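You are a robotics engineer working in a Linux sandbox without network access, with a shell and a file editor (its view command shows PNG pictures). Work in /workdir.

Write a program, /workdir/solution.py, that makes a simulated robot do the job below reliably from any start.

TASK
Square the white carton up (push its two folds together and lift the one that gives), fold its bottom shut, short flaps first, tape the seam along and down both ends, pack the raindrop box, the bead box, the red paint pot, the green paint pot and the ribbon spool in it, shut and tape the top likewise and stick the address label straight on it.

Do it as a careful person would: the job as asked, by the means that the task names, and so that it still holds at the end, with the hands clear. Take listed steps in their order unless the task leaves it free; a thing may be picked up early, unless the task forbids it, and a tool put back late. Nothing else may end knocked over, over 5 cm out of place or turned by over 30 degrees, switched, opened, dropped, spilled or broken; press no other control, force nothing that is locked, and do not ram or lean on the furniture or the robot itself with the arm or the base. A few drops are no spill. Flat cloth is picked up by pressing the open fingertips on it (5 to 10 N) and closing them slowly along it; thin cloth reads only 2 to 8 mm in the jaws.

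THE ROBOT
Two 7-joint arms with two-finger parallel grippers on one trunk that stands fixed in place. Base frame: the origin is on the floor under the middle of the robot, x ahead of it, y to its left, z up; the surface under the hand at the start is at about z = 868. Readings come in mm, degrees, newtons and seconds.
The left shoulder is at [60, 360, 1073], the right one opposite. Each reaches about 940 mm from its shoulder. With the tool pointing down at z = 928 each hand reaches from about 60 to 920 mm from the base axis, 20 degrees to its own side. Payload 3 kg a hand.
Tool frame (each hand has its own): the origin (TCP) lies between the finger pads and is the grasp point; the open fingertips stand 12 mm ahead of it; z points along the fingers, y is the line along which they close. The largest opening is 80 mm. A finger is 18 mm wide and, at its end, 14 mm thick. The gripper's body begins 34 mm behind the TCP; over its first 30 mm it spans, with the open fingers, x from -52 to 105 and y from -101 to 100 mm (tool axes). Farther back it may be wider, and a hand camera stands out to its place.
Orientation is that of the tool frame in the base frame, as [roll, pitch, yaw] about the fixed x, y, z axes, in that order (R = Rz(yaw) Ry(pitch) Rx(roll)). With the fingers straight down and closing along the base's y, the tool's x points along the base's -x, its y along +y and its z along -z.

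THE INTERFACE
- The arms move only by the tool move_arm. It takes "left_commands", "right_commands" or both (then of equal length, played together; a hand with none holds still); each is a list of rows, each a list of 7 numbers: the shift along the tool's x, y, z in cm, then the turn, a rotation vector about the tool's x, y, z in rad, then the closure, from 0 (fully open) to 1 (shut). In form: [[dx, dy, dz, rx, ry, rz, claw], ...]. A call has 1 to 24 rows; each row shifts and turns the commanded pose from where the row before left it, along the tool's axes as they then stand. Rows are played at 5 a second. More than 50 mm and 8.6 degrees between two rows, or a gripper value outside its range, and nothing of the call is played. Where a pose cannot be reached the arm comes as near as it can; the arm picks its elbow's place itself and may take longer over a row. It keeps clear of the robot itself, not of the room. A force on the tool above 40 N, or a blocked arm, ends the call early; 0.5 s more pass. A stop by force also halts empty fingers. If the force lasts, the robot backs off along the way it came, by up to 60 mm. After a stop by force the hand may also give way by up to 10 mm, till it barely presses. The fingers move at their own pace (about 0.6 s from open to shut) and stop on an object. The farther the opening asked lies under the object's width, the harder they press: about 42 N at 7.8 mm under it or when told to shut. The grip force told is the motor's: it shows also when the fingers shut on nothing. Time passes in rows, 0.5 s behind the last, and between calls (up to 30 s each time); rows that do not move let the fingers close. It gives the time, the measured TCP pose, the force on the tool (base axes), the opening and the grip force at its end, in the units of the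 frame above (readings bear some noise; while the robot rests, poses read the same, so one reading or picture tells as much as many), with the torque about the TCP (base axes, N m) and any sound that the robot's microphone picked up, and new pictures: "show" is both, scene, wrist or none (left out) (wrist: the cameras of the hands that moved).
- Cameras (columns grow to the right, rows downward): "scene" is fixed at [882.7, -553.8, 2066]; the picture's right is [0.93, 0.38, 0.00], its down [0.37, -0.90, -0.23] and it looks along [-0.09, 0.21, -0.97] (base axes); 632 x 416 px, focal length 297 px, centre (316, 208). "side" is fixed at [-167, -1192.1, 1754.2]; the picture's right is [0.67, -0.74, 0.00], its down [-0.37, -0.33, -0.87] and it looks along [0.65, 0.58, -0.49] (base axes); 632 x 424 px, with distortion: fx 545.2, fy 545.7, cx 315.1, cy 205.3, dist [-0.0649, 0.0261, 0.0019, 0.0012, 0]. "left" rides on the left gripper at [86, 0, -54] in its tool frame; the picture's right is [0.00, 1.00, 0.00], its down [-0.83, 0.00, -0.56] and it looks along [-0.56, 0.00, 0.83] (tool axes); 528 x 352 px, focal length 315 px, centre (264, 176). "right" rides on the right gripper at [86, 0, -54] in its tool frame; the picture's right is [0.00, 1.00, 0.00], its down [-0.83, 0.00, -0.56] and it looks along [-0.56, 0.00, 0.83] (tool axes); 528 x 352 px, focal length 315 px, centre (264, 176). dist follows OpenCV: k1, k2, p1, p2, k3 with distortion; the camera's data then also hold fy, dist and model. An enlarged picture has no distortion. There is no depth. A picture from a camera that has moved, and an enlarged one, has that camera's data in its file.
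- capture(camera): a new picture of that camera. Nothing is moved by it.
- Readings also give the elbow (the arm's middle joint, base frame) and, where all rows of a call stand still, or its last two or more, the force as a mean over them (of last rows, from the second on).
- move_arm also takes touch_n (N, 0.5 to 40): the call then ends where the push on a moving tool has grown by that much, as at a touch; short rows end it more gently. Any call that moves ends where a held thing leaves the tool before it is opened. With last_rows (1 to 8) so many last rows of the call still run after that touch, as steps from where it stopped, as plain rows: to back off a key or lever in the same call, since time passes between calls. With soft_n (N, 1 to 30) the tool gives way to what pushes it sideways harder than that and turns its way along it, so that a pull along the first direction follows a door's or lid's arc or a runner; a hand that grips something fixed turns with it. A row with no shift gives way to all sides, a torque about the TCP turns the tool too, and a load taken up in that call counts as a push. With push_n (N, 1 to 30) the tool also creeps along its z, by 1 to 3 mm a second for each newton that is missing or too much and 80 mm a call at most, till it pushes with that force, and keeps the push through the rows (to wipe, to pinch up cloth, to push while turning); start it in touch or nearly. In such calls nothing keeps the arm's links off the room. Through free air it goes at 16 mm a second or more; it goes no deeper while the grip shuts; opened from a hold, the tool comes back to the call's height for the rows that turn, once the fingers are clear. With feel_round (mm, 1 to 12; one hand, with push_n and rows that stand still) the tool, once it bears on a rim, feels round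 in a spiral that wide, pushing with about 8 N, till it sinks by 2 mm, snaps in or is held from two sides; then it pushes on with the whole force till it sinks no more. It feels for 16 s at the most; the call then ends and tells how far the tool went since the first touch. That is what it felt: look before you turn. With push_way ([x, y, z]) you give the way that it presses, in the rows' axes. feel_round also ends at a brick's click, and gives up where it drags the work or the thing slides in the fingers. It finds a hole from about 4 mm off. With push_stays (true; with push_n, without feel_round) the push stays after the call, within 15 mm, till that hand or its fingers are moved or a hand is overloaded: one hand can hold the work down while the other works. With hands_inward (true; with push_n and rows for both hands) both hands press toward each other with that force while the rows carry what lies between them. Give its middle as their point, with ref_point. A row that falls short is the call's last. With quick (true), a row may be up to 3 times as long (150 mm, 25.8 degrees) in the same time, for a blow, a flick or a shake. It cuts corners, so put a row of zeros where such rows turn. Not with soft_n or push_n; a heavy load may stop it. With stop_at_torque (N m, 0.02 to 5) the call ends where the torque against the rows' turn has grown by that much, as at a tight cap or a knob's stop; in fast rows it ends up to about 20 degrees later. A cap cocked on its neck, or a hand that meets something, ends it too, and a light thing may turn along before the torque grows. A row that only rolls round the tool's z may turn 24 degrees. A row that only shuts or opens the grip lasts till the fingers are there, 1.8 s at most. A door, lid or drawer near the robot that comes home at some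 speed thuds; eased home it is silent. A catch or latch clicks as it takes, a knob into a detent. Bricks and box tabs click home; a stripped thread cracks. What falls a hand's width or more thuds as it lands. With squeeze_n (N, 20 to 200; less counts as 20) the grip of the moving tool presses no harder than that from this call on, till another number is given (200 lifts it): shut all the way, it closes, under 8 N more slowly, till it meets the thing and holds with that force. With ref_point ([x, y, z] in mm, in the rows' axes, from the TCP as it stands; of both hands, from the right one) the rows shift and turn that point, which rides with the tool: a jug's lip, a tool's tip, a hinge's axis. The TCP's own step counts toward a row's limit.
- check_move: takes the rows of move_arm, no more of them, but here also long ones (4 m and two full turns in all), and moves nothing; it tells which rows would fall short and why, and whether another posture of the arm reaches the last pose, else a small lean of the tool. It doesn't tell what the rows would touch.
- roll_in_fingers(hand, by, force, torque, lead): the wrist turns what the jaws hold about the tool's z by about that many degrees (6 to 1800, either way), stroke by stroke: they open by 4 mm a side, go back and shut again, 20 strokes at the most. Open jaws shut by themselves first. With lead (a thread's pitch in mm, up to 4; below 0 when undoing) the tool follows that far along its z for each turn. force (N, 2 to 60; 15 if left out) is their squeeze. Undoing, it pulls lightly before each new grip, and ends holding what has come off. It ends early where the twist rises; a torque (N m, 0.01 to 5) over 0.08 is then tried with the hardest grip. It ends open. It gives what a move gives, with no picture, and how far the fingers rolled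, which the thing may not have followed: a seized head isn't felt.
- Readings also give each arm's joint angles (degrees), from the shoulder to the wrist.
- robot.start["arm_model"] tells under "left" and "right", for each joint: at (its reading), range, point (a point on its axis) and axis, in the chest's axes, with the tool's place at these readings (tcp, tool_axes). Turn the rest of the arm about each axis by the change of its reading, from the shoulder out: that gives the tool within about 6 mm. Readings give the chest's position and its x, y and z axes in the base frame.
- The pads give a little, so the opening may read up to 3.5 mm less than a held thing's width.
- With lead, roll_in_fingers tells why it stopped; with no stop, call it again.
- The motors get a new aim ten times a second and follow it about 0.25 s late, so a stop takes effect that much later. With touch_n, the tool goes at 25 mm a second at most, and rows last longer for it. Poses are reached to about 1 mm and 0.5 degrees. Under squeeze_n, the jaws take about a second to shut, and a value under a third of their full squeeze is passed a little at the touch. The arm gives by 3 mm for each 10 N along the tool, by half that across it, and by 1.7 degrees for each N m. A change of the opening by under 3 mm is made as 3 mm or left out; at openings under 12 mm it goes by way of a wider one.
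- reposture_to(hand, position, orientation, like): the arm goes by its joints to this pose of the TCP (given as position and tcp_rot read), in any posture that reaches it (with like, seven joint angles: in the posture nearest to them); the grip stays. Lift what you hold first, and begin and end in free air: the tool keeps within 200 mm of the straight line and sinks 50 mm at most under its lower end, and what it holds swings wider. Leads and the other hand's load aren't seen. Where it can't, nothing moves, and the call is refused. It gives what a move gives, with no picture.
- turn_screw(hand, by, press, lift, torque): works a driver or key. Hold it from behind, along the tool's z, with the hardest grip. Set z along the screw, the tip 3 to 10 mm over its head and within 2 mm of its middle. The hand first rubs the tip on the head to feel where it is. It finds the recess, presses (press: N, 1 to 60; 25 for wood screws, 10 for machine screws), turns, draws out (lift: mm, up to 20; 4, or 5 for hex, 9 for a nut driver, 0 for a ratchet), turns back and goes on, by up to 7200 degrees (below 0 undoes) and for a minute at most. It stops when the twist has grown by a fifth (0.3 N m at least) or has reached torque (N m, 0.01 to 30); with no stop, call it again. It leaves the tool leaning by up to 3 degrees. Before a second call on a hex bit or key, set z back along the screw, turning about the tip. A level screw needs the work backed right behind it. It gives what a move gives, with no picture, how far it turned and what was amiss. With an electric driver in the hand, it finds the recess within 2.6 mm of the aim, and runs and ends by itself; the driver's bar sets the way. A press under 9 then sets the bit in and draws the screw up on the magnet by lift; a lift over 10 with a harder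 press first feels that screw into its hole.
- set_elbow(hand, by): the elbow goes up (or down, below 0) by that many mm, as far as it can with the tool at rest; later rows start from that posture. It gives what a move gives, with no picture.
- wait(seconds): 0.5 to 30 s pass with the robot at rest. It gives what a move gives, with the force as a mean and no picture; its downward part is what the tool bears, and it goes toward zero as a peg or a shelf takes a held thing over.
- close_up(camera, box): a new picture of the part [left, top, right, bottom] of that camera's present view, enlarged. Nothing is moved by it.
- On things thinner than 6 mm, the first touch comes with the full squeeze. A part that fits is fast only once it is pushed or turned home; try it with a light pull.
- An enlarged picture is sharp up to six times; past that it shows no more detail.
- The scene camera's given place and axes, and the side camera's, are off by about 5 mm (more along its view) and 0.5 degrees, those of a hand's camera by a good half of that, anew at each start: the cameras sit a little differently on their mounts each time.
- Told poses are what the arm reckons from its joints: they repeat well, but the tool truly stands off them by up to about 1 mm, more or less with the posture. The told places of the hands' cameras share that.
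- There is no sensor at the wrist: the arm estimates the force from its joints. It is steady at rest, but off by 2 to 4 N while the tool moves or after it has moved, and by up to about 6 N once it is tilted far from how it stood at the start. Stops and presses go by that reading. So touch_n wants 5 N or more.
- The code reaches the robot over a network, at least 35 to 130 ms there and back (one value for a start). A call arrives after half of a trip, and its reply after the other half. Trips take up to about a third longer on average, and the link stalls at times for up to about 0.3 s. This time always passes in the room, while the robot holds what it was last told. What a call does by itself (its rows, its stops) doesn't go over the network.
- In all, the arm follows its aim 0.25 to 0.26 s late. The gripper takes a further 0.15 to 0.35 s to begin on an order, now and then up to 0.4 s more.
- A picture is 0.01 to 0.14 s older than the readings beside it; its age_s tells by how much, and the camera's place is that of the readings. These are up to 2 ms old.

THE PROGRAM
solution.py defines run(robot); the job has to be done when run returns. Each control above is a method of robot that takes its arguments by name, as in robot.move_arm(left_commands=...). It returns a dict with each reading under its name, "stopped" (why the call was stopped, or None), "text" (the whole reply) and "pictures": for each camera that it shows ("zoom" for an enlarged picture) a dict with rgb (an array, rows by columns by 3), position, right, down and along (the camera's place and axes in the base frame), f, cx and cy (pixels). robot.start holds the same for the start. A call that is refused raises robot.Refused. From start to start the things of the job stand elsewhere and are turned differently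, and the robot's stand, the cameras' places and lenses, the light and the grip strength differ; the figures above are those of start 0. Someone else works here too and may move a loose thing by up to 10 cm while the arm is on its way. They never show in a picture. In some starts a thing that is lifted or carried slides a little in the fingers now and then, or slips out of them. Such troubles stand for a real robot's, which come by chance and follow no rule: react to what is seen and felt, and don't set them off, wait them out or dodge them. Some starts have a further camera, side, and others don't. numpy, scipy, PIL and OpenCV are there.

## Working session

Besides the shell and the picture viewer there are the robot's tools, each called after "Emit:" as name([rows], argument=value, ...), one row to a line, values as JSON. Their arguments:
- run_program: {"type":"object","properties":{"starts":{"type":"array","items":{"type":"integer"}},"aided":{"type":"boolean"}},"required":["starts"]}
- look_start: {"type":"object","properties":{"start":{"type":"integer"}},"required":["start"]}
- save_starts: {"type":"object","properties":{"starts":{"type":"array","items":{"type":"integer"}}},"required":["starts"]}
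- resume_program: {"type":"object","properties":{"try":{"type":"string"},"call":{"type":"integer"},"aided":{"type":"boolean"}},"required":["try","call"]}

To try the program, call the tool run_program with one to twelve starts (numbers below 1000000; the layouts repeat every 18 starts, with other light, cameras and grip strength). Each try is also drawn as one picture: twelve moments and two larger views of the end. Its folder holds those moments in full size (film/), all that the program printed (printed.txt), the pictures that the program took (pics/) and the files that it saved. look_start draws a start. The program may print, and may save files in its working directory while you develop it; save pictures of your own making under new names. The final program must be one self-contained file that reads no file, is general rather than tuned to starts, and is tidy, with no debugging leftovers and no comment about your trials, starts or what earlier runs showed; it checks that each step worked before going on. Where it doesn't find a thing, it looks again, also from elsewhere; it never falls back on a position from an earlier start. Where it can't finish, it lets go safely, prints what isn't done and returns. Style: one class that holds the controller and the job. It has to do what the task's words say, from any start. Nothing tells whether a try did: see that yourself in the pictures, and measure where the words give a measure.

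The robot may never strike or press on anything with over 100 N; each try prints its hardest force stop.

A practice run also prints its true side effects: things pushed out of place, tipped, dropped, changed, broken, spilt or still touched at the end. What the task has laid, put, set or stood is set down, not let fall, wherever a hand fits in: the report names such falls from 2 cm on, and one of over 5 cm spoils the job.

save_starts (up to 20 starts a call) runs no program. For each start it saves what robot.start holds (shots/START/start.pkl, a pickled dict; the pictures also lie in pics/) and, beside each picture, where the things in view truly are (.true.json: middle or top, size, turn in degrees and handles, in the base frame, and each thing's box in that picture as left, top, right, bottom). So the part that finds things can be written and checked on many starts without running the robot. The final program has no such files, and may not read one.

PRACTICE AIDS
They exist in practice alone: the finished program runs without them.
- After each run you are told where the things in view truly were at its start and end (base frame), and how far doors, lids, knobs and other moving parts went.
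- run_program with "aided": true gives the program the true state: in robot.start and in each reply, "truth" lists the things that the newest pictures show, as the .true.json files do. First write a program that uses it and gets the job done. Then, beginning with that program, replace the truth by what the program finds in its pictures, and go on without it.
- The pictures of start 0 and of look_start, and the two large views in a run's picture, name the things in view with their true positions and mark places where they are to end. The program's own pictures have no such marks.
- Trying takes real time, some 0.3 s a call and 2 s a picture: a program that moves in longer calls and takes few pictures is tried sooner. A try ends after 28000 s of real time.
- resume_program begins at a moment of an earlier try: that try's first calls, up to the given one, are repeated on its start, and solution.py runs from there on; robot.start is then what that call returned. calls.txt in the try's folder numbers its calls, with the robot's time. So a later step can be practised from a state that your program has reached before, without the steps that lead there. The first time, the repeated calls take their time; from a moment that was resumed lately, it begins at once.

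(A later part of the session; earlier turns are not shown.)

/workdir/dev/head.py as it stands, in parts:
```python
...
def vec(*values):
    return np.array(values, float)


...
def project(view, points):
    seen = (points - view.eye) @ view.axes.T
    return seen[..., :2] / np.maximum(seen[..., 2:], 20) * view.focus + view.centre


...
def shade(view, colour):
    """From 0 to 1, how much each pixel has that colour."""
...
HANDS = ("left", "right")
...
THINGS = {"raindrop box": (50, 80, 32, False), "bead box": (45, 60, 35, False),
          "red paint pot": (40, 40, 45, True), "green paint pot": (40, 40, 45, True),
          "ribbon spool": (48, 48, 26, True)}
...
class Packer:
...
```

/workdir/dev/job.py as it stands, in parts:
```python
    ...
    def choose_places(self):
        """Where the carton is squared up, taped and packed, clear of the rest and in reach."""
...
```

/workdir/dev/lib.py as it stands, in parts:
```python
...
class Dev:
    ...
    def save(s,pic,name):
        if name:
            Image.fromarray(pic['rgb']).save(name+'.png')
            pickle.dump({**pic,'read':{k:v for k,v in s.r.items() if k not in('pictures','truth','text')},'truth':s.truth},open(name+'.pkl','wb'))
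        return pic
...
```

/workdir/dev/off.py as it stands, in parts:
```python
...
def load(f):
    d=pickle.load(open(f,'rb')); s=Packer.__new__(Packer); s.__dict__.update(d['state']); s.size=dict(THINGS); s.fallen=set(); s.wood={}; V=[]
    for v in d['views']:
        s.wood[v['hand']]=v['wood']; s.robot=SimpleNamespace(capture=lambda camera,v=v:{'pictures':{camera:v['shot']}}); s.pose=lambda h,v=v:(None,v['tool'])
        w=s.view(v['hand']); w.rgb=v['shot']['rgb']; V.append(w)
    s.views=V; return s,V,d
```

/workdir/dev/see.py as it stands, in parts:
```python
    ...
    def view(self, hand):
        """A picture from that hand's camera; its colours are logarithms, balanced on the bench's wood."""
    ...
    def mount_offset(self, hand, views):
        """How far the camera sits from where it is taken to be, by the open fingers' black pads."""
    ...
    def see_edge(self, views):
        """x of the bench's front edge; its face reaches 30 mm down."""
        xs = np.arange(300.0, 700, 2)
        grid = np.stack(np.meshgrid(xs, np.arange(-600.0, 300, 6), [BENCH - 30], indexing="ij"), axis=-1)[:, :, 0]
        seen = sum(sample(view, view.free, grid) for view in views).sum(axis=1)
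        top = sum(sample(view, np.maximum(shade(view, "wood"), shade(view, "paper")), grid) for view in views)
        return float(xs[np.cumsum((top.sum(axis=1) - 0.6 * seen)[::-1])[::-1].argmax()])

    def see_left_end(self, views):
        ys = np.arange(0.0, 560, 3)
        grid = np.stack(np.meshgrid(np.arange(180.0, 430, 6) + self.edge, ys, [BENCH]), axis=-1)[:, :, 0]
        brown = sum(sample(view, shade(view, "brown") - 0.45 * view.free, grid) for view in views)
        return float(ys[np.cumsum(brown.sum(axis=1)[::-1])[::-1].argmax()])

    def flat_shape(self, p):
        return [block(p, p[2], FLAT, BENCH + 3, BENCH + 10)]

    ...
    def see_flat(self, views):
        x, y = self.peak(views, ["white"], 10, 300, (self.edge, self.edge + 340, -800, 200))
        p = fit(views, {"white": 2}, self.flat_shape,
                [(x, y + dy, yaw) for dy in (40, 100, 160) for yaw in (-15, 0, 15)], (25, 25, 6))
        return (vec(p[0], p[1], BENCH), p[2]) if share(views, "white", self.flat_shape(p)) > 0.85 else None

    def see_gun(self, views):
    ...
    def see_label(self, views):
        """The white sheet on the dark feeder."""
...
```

View /workdir/runs/115_start7013/film.png

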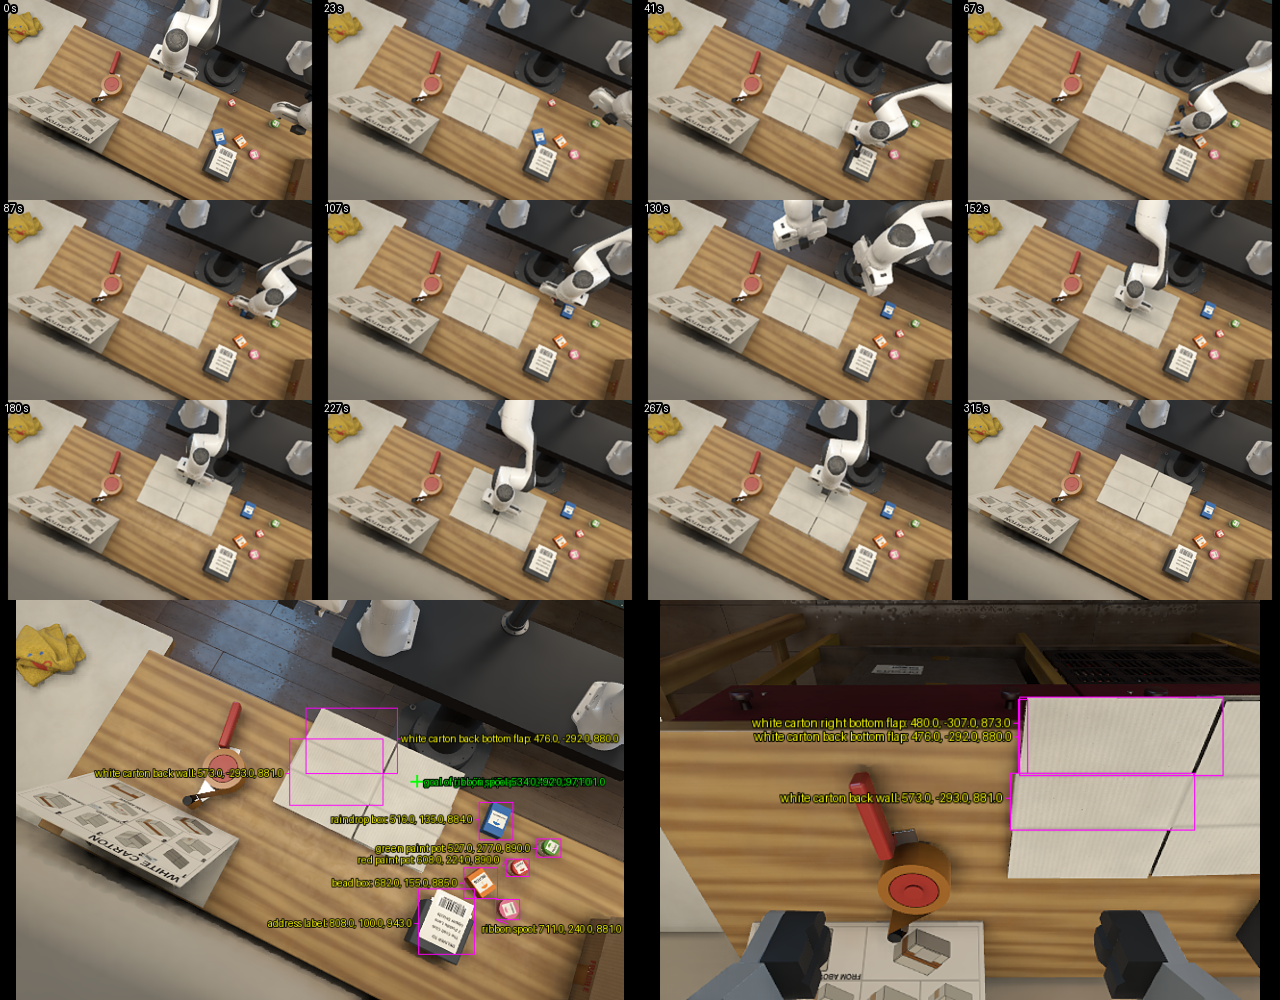

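View /workdir/pics/s.png

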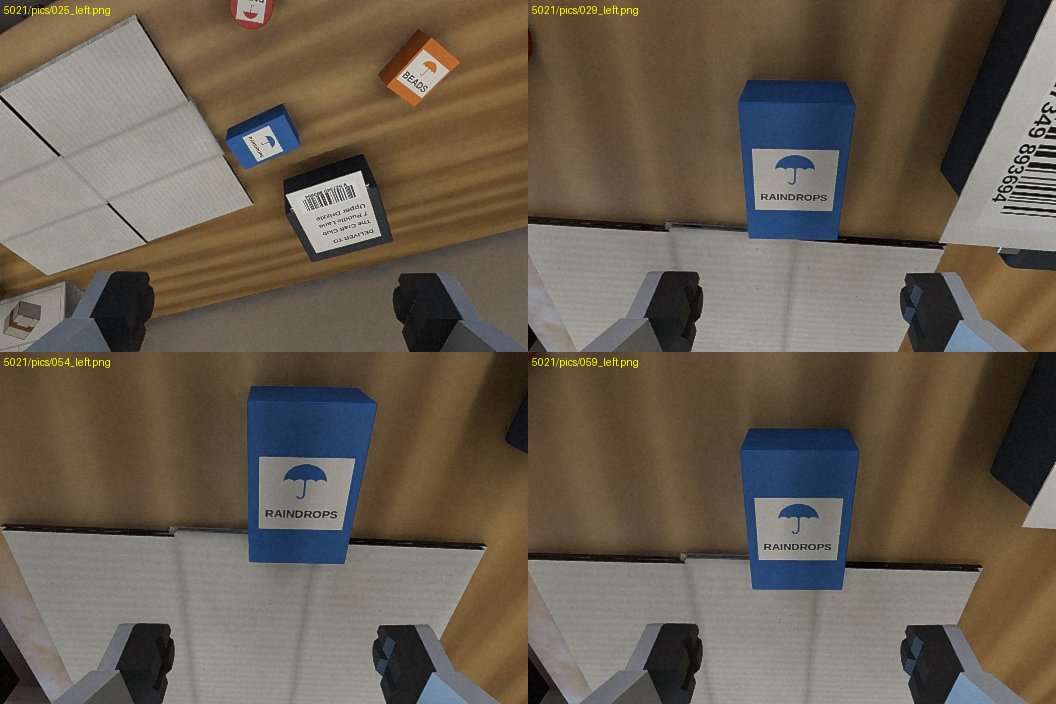

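```bash
cd /workdir/dev; cat job2.py; cat off.py; cat runs 2>/dev/null; cat ../runs/115_start7013/pics/223_left.json
```

```text
    # ------------------------------------------------------ turning and packing

    def pinch_height(self):
        return TURN_PINCH if self.top == TOP_UPRIGHT else TOP_UPTURNED + 2 - TURN_PINCH

    def lean_hands(self, *leans, mm=25):
        """Takes both hands through (roll, tilt) pairs, high over the carton's place."""
        middle, yaw = self.carton
        for lean in leans:
            self.carry(vec(min(middle[0], 560), middle[1], BENCH + 265), yaw, *lean, mm=mm)

    def pinch_carton(self, *leans):
        """Lifts the carton between the hands by its long walls."""
        (middle, yaw), (roll, tilt) = self.carton, leans[-1]
        self.pinch_half = HALF_WIDE + 70
        self.lean_hands(*leans, mm=40)
        self.pinch_half = HALF_WIDE + 25
        held = middle + self.pinch_height() * Z
        self.carry(held + 60 * Z, yaw, roll, tilt)
        self.pinch_half = HALF_WIDE + 4
        self.carry(held, yaw, roll, tilt)
        if not self.squeeze(turn(Z, yaw) @ Y, 10, 16):
            raise Stuck("the carton was not felt between the hands")
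        self.pinch_half = self.pinch_middle()[1] - 9 * abs(sincos(tilt)[0])
        self.carry(held + 40 * Z, yaw, roll, tilt, mm=12)

    def stand_carton(self, place, lean):
        """Sets the pinched carton down there."""
        middle, yaw = self.carton = place
        across = turn(Z, yaw) @ Y
        self.carry(middle + (self.pinch_height() + 60) * Z, yaw, *lean)
        self.carry(middle + (self.pinch_height() + 13) * Z, yaw, *lean, mm=12)
        self.lower_pinched(across)
        self.shift(left=40 * across + 140 * Z, right=-40 * across + 140 * Z)

    def fetch_carton(self):
        """Brings the folded carton back to where it is taped, if it has been pushed off."""
        if norm(self.carton[0] - self.station[0]) > 30 or abs(self.carton[1] - self.station[1]) > 11:
            steep = -180, -72
            self.pinch_carton(steep)
            self.stand_carton(self.station, steep)
            self.find_carton()

    def turn_over(self):
        """Rolls the carton onto its taped bottom."""
        self.pinch_carton((-90, 0), (-180, -35))
        self.lean_hands((-180, -35), (-180, 0), (-90, 0), (0, 0), (0, 40))
        self.top, self.flaps = TOP_UPRIGHT, OPEN
        self.stand_carton(self.carton, (0, 40))

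    def put_in(self, name):
        """Takes a thing to its spot in the carton, or to another if that is taken; else back to where it lay."""
        own, under = PACKED[name][:2]
        _, lay, lay_yaw, _ = self.take(name, ("left",), packing=True)
        height = max(lay[2] - BENCH, LOWEST)
        above = lay[2] - BENCH + under - height + 14

        def lowered(spot):
            """Tells how far over the floor the thing stays."""
            p = self.at(*spot[:2], FLOOR + height - self.top)
            if self.travel("left", p, self.carton[1] + spot[2]) and self.carries("left"):
                self.move(options={"touch_n": 12}, left=[(p + above * Z,)])
            if not self.carries("left"):
                self.fallen.add(name)
                self.things[name] = vec(*self.aim["left"][0][:2], BENCH), 0
                raise Stuck(f"the {name} slipped out")
            return self.aim["left"][0][2] - p[2]

        over = {}
        for spot in (own, (1.1 * own[0], own[1] + 3, own[2]), *(other for other in SPOTS if other != own)):
            over[spot] = lowered(spot)
            if over[spot] < above + 1:
                self.set_down("left", self.aim["left"][0] - above * Z, above)
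                if spot == own and name == "bead box" and self.size[name] == THINGS[name]:
                    self.push_back(height)
                return
        if lowered(min(over, key=over.get)) + FLOOR + self.size[name][2] < self.top - 6:
            self.jaws("left", min(self.width("left") + 12, 80))
        else:
            self.travel("left", lay, lay_yaw)
            self.set_down("left", lay)

    def push_back(self, height):
        """Pushes the bead box to the long wall, which makes room for the pots."""
        opening, z = self.opening["left"], FLOOR + height + 2 - self.top
        self.must(mm=8, left=[(self.at(0, 18, z),)] + [(None, None, 0)] * 4
                  + [(self.at(0, 42, z),), (self.at(0, 38, z),)] + [(None, None, opening)] * 4)

    def pack(self, name):
        for _ in range(4):
            self.attempt(lambda: self.put_in(name))
            self.rise("left", OVER_FLAPS)
            if self.lies_inside(name):
                del self.things[name]
                return
            self.place_carton(self.packing, OPEN)
        raise Stuck(f"could not get the {name} into the carton")

    # --------------------------------------------------------------- labelling

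    def clear_feeder(self):
        """Slides the shut carton out of the low way that the hand takes to the label."""
        lane = outline(*self.label, -245, 0, -30, 30), outline(*self.label, -165, 0, -60, 115)
        others = self.feeder_outline(), outline(*self.gun, -155, 160, -65, 65)

        def body(p):
            return outline(p, self.carton[1], *BODY)

        def worth(step):
            start, goal = self.carton[0], self.carton[0] + step
            return min(min(gap(body(goal), part) for part in lane) - 12,
                       min(gap(body(start + k * step), other) for k in (0.3, 0.6, 1) for other in others) - 12,
                       goal[0] - self.edge - 100, self.left_end - goal[1] - 230,
                       spare("left", goal + vec(48, LABEL_PLACE, 160)) - 8, 0) - norm(step) / 50

        for _ in range(3):
            middle, yaw = self.carton
            if min(gap(body(middle), part) for part in lane) > 0:
                return
            step = max((vec(x, y, 0) for x in range(-100, 61, 10) for y in range(-150, 401, 10)), key=worth)
            top = middle + (self.top + 2) * Z
            self.drag("left", top, yaw, top + step, yaw, 80)
            self.carton = middle + step, yaw
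            self.find_carton()

    def peel_label(self):
        """Pinches the label's overhanging end and draws it off the feeder."""
        for _ in range(3):
            self.find_label()
            middle, yaw = self.label
            M = turn(Z, yaw)

            def at(x, z, opening=None, slope=38):
                return middle + M @ vec(x - 60, 0, z), M @ frame(turn(Y, slope) @ X, Y), opening

            self.travel("left", at(-90, 170)[0], yaw - 90, 40)
            self.must(left=[at(-80, 120, slope=60), at(-50, 40), (None,)])
            self.true_up("left")
            self.must(mm=6, left=[at(-20, 2), at(4, 4), at(8, 19, 30), at(11, 24, 14)] + [(None, None, 0)] * 5)
            self.must(mm=8, left=[at(16, 42), at(26, 70), at(30, 100), at(10, 140)])
            self.must(left=[at(-70, 170)] * 3)
            if share([self.view("left")], "paper", self.label_shape((middle[0], middle[1], yaw))) < 0.3:
                return
            self.must(left=[at(-90, 170, 40, slope=60)])
        raise Stuck("could not peel the label off")

    def stick_label(self):
        """Lays the label lengthwise on the left flap, far end first, and presses it down all over."""
        s, c = sincos(45)

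        def crease_at(x, z):
            """The stiff piece in the jaws ends there."""
            return self.at(x - 41 * c, LABEL_PLACE, z + 2 + 41 * s, frame(turn(Y, 45) @ X, Y))

        self.must(left=[crease_at(20, 110)])
        self.must(mm=6, left=[crease_at(20, 76)] + [crease_at(58 - 80 * sincos(a)[1], 80 * sincos(a)[0])
                                                   for a in (55, 40, 30, 20, 10, 4)])
        if self.feel("left", -Z, 5, 24) is None:
            raise Stuck("the label did not meet the carton")
        self.jaws("left", 12)
        self.shift(mm=5, left=turn(Z, self.carton[1]) @ vec(-40, 0, 14))
        self.must(left=[self.at(-50, LABEL_PLACE, 70, down(-90)), self.at(48, LABEL_PLACE, 50, down(), 54)])
        for opening in (54, 0):
            self.must(left=[self.at(48, LABEL_PLACE, 12, down(), opening, back=TIP)] * 4)
            self.must(mm=5, left=[self.at(48, LABEL_PLACE, 5, down(), back=TIP)])
            gone = self.feel("left", -Z, 12, 18)
            if gone is None:
                raise Stuck("the label was not felt")
            for x in (48, 24, 0, -24, -48):
                self.move(mm=10, left=[self.at(x, LABEL_PLACE, 5 - gone + z, down(), back=TIP)
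                                       for z in (14, 8, 6, 4, 2, 0, 0, 0, 14)])
        self.rise("left", self.at(0, 0, 120)[2])

    def put_label_on(self):
        self.clear_feeder()
        self.peel_label()
        self.stick_label()
        self.find_carton()
        if not self.label_shows():
            raise Stuck("the label is not seen on the carton")

    # ----------------------------------------------------------------- the job

    def work(self):
        steps = [("square the carton up", self.survey, self.choose_places, self.erect),
                 ("fold its bottom shut", self.fold_shut),
                 ("tape its bottom", self.tape),
                 ("turn it over", self.turn_over, self.clear_bench, lambda: self.place_carton(self.packing, OPEN)),
                 *((f"pack the {name}", lambda name=name: self.pack(name)) for name in THINGS),
                 ("fold its top shut", self.fold_shut),
                 ("tape its top", self.tape),
                 ("stick the label on", self.put_label_on)]
        while steps and self.attempt(*steps[0][1:]):
            del steps[0]
        if steps:
            self.attempt(self.withdraw)
            print("Not done:", "; ".join(step[0] for step in steps))
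        else:
            print("The carton is packed, taped and labelled.")
# offline access to dumped views
import pickle,glob,sys,numpy as np
from types import SimpleNamespace
exec(''.join(open('/workdir/dev/'+f).read() for f in ('head.py','job.py','job2.py','see.py')))
from PIL import Image
np.set_printoptions(precision=2,suppress=True,linewidth=170)
def load(f):
    d=pickle.load(open(f,'rb')); s=Packer.__new__(Packer); s.__dict__.update(d['state']); s.size=dict(THINGS); s.fallen=set(); s.wood={}; V=[]
    for v in d['views']:
        s.wood[v['hand']]=v['wood']; s.robot=SimpleNamespace(capture=lambda camera,v=v:{'pictures':{camera:v['shot']}}); s.pose=lambda h,v=v:(None,v['tool'])
        w=s.view(v['hand']); w.rgb=v['shot']['rgb']; V.append(w)
    s.views=V; return s,V,d
{"position": [399.2, 12.0, 1266.0], "right": [0.7645, 0.6446, 0.0007], "down": [0.4764, -0.566, 0.6729], "along": [0.4341, -0.514, -0.7399], "f": 315.2, "cx": 264.0, "cy": 176.0, "age_s": 0.088}
```

```bash
cd /workdir/dev; cat sheet.py; ls -la ../pics | head; ls ../runs/115_start7013/pics | wc -l; ls ../runs/115_start7013/pics/*.png
```

```text
import sys,glob
from PIL import Image, ImageDraw
run=sorted(glob.glob('/workdir/runs/*'))[-1] if sys.argv[1]=='-' else glob.glob(f'/workdir/runs/{sys.argv[1]}*')[0]
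cols=int(sys.argv[2]); names=[]
for a in sys.argv[3:]: names+=sorted(glob.glob(f'{run}/{a}.png'))
w,h=(632,421) if cols<=3 else (474,316)
W=Image.new('RGB',(w*cols,h*((len(names)+cols-1)//cols)))
for i,n in enumerate(names):
    im=Image.open(n).convert('RGB'); 
    if im.size[0]>w: im=im.resize((w,int(im.size[1]*w/im.size[0])),Image.LANCZOS)
    ImageDraw.Draw(im).text((4,4),n.split('/')[-1],fill=(255,255,0)); W.paste(im,(w*(i%cols),h*(i//cols)))
if names: W.save('/workdir/pics/s.png'); print(run,W.size)
total 10084
drwxr-xr-x 2 agent agent    4096 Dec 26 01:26 .
drwxr-xr-x 8 agent agent    4096 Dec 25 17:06 ..
-rw-r--r-- 1 agent agent   24529 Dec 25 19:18 l00.png
-rw-r--r-- 1 agent agent   24678 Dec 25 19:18 l01.png
-rw-r--r-- 1 agent agent   25773 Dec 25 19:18 l02.png
-rw-r--r-- 1 agent agent   21042 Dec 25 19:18 l03.png
-rw-r--r-- 1 agent agent   24011 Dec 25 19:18 l04.png
-rw-r--r-- 1 agent agent   24700 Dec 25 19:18 l05.png
-rw-r--r-- 1 agent agent   23479 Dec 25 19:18 l07.png
60
../runs/115_start7013/pics/000_left.png
../runs/115_start7013/pics/000_right.png
../runs/115_start7013/pics/000_scene.png
../runs/115_start7013/pics/000_side.png
../runs/115_start7013/pics/005_left.png
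../runs/115_start7013/pics/006_right.png
../runs/115_start7013/pics/008_left.png
../runs/115_start7013/pics/009_right.png
../runs/115_start7013/pics/011_left.png
../runs/115_start7013/pics/012_right.png
../runs/115_start7013/pics/016_left.png
../runs/115_start7013/pics/018_left.png
../runs/115_start7013/pics/021_left.png
../runs/115_start7013/pics/023_left.png
../runs/115_start7013/pics/027_left.png
../runs/115_start7013/pics/055_left.png
../runs/115_start7013/pics/077_left.png
../runs/115_start7013/pics/080_left.png
../runs/115_start7013/pics/083_left.png
../runs/115_start7013/pics/105_left.png
../runs/115_start7013/pics/109_left.png
../runs/115_start7013/pics/110_right.png
../runs/115_start7013/pics/139_left.png
../runs/115_start7013/pics/140_right.png
../runs/115_start7013/pics/168_left.png
../runs/115_start7013/pics/169_right.png
../runs/115_start7013/pics/196_left.png
../runs/115_start7013/pics/197_right.png
../runs/115_start7013/pics/223_left.png
../runs/115_start7013/pics/224_right.png
```

```bash
cd /workdir/dev; python3 sheet.py 115_start7013 4 'pics/109*' 'pics/110*' 'pics/1[3-9]*' 'pics/2*'
```

```text
/workdir/runs/115_start7013 (1896, 948)
```

View /workdir/pics/s.png

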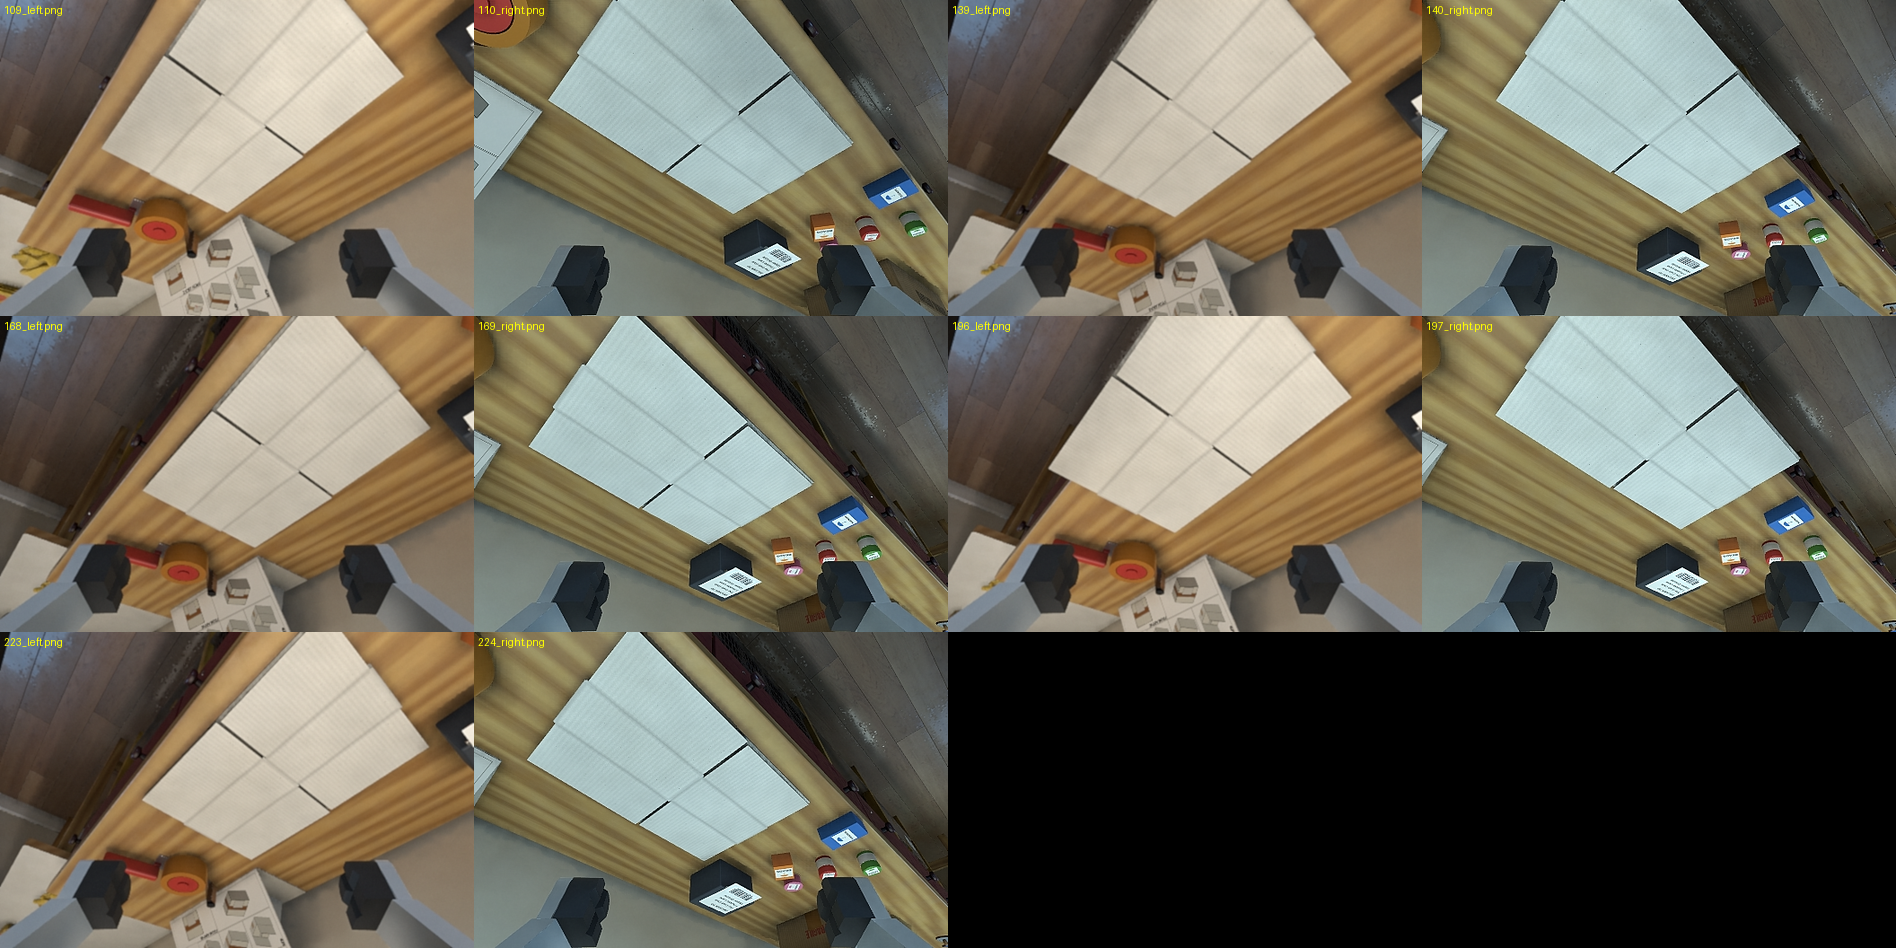

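```bash
cd /workdir/dev; cat > v14.py <<'EOF'
# replay of pictures of an unaided run
import sys, json, glob
from off import *
def views_of(run, s):
    out={}
    for f in sorted(glob.glob(f'/workdir/runs/{run}/pics/*_[lr]*.json')):
        n=f.split('/')[-1][:-5]; hand=n.split('_')[1]
        shot=json.load(open(f)); shot['rgb']=np.array(Image.open(f[:-5]+'.png').convert('RGB'))
        A=np.array([shot['right'],shot['down'],shot['along']])
        T=np.array([[0,1,0],[-0.829,0,-0.559],[-0.559,0,0.829]])
        tool=A.T@T
        out[n]=(hand,shot,tool)
    return out
def mk(s,hand,shot,tool):
    s.robot=SimpleNamespace(capture=lambda camera:{'pictures':{camera:shot}}); s.pose=lambda h:(None,tool)
    w=s.view(hand); w.rgb=shot['rgb']; return w
def start(run):
    s=Packer.__new__(Packer); s.size=dict(THINGS); s.fallen=set(); s.wood={h:vec(190,146,94) for h in HANDS}; s.mount={h:np.zeros(3) for h in HANDS}
    P=views_of(run,s); names=[n for n in P if not n.startswith('000')]
    V=[mk(s,*P[n]) for n in names[:6]]
    for hand in HANDS:
        own=[v for v in V if v.hand==hand]; off=s.mount_offset(hand,own); s.mount[hand]=off
        for v in own: v.eye+=v.tool@off
    s.edge=s.see_edge(V); s.left_end=s.see_left_end(V)
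    return s,P,names,V
def draw(v,solids,colour):
    a=v.rgb.copy(); b=(np.dstack([shade(v,colour)]*3)*255).astype(np.uint8)
    for im in (a,b):
        for solid in solids: cv2.polylines(im,[cv2.convexHull(project(v,solid).astype(np.int32))],True,(255,0,0),1)
    return np.vstack([a,b])
if __name__=='__main__':
    s,P,names,V=start(sys.argv[1])
    print(s.edge,s.mount); s.flat, s.gun, s.label = s.see_flat(V), s.see_gun(V), s.see_label(V); s.choose_places(); print(s.flat,s.squaring)
    ims=[]
    for a,b in zip(names,names[1:]):
        if int(a[:3])>100 and a.endswith('left') and b.endswith('right'):
            W=[mk(s,*P[a]),mk(s,*P[b])]; f=s.see_flat(W); print(a,f, s.wood)
            ims.append(np.hstack([draw(w,s.flat_shape((*f[0][:2],f[1])),'white') for w in W]))
    Image.fromarray(np.hstack(ims[1:3])).save('/workdir/pics/s.png')
EOF
python3 v14.py 115_start7013
```

```text
472.0 {'left': array([-1.62,  0.85, -4.91]), 'right': array([ 3.1 , -1.64,  0.94])}
(array([ 659.25, -131.58,  868.  ]), np.float64(0.3016779585215459)) (array([572.  , -93.43, 868.  ]), 0)
109_left (array([ 659.74, -131.34,  868.  ]), np.float64(0.4609341239823668)) {'left': array([170.  , 132.94,  82.32], dtype=float32), 'right': array([132.97, 120.44,  81.33], dtype=float32)}
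139_left (array([572.87, -94.19, 868.  ]), np.float64(0.9556432092569253)) {'left': array([158.79, 123.15,  75.38], dtype=float32), 'right': array([142.79, 129.78,  87.65], dtype=float32)}
168_left (array([656.88, -91.59, 868.  ]), np.float64(-0.2450944465100413)) {'left': array([158.91, 123.95,  77.66], dtype=float32), 'right': array([140.03, 127.11,  86.3 ], dtype=float32)}
196_left (array([481.78, -96.19, 868.  ]), np.float64(1.5988288454993063)) {'left': array([169.38, 131.56,  80.72], dtype=float32), 'right': array([145.94, 132.59,  89.62], dtype=float32)}
223_left (array([663.73, -91.79, 868.  ]), np.float64(-2.126915407183732)) {'left': array([163.64, 127.79,  80.31], dtype=float32), 'right': array([138.39, 125.63,  85.39], dtype=float32)}
```

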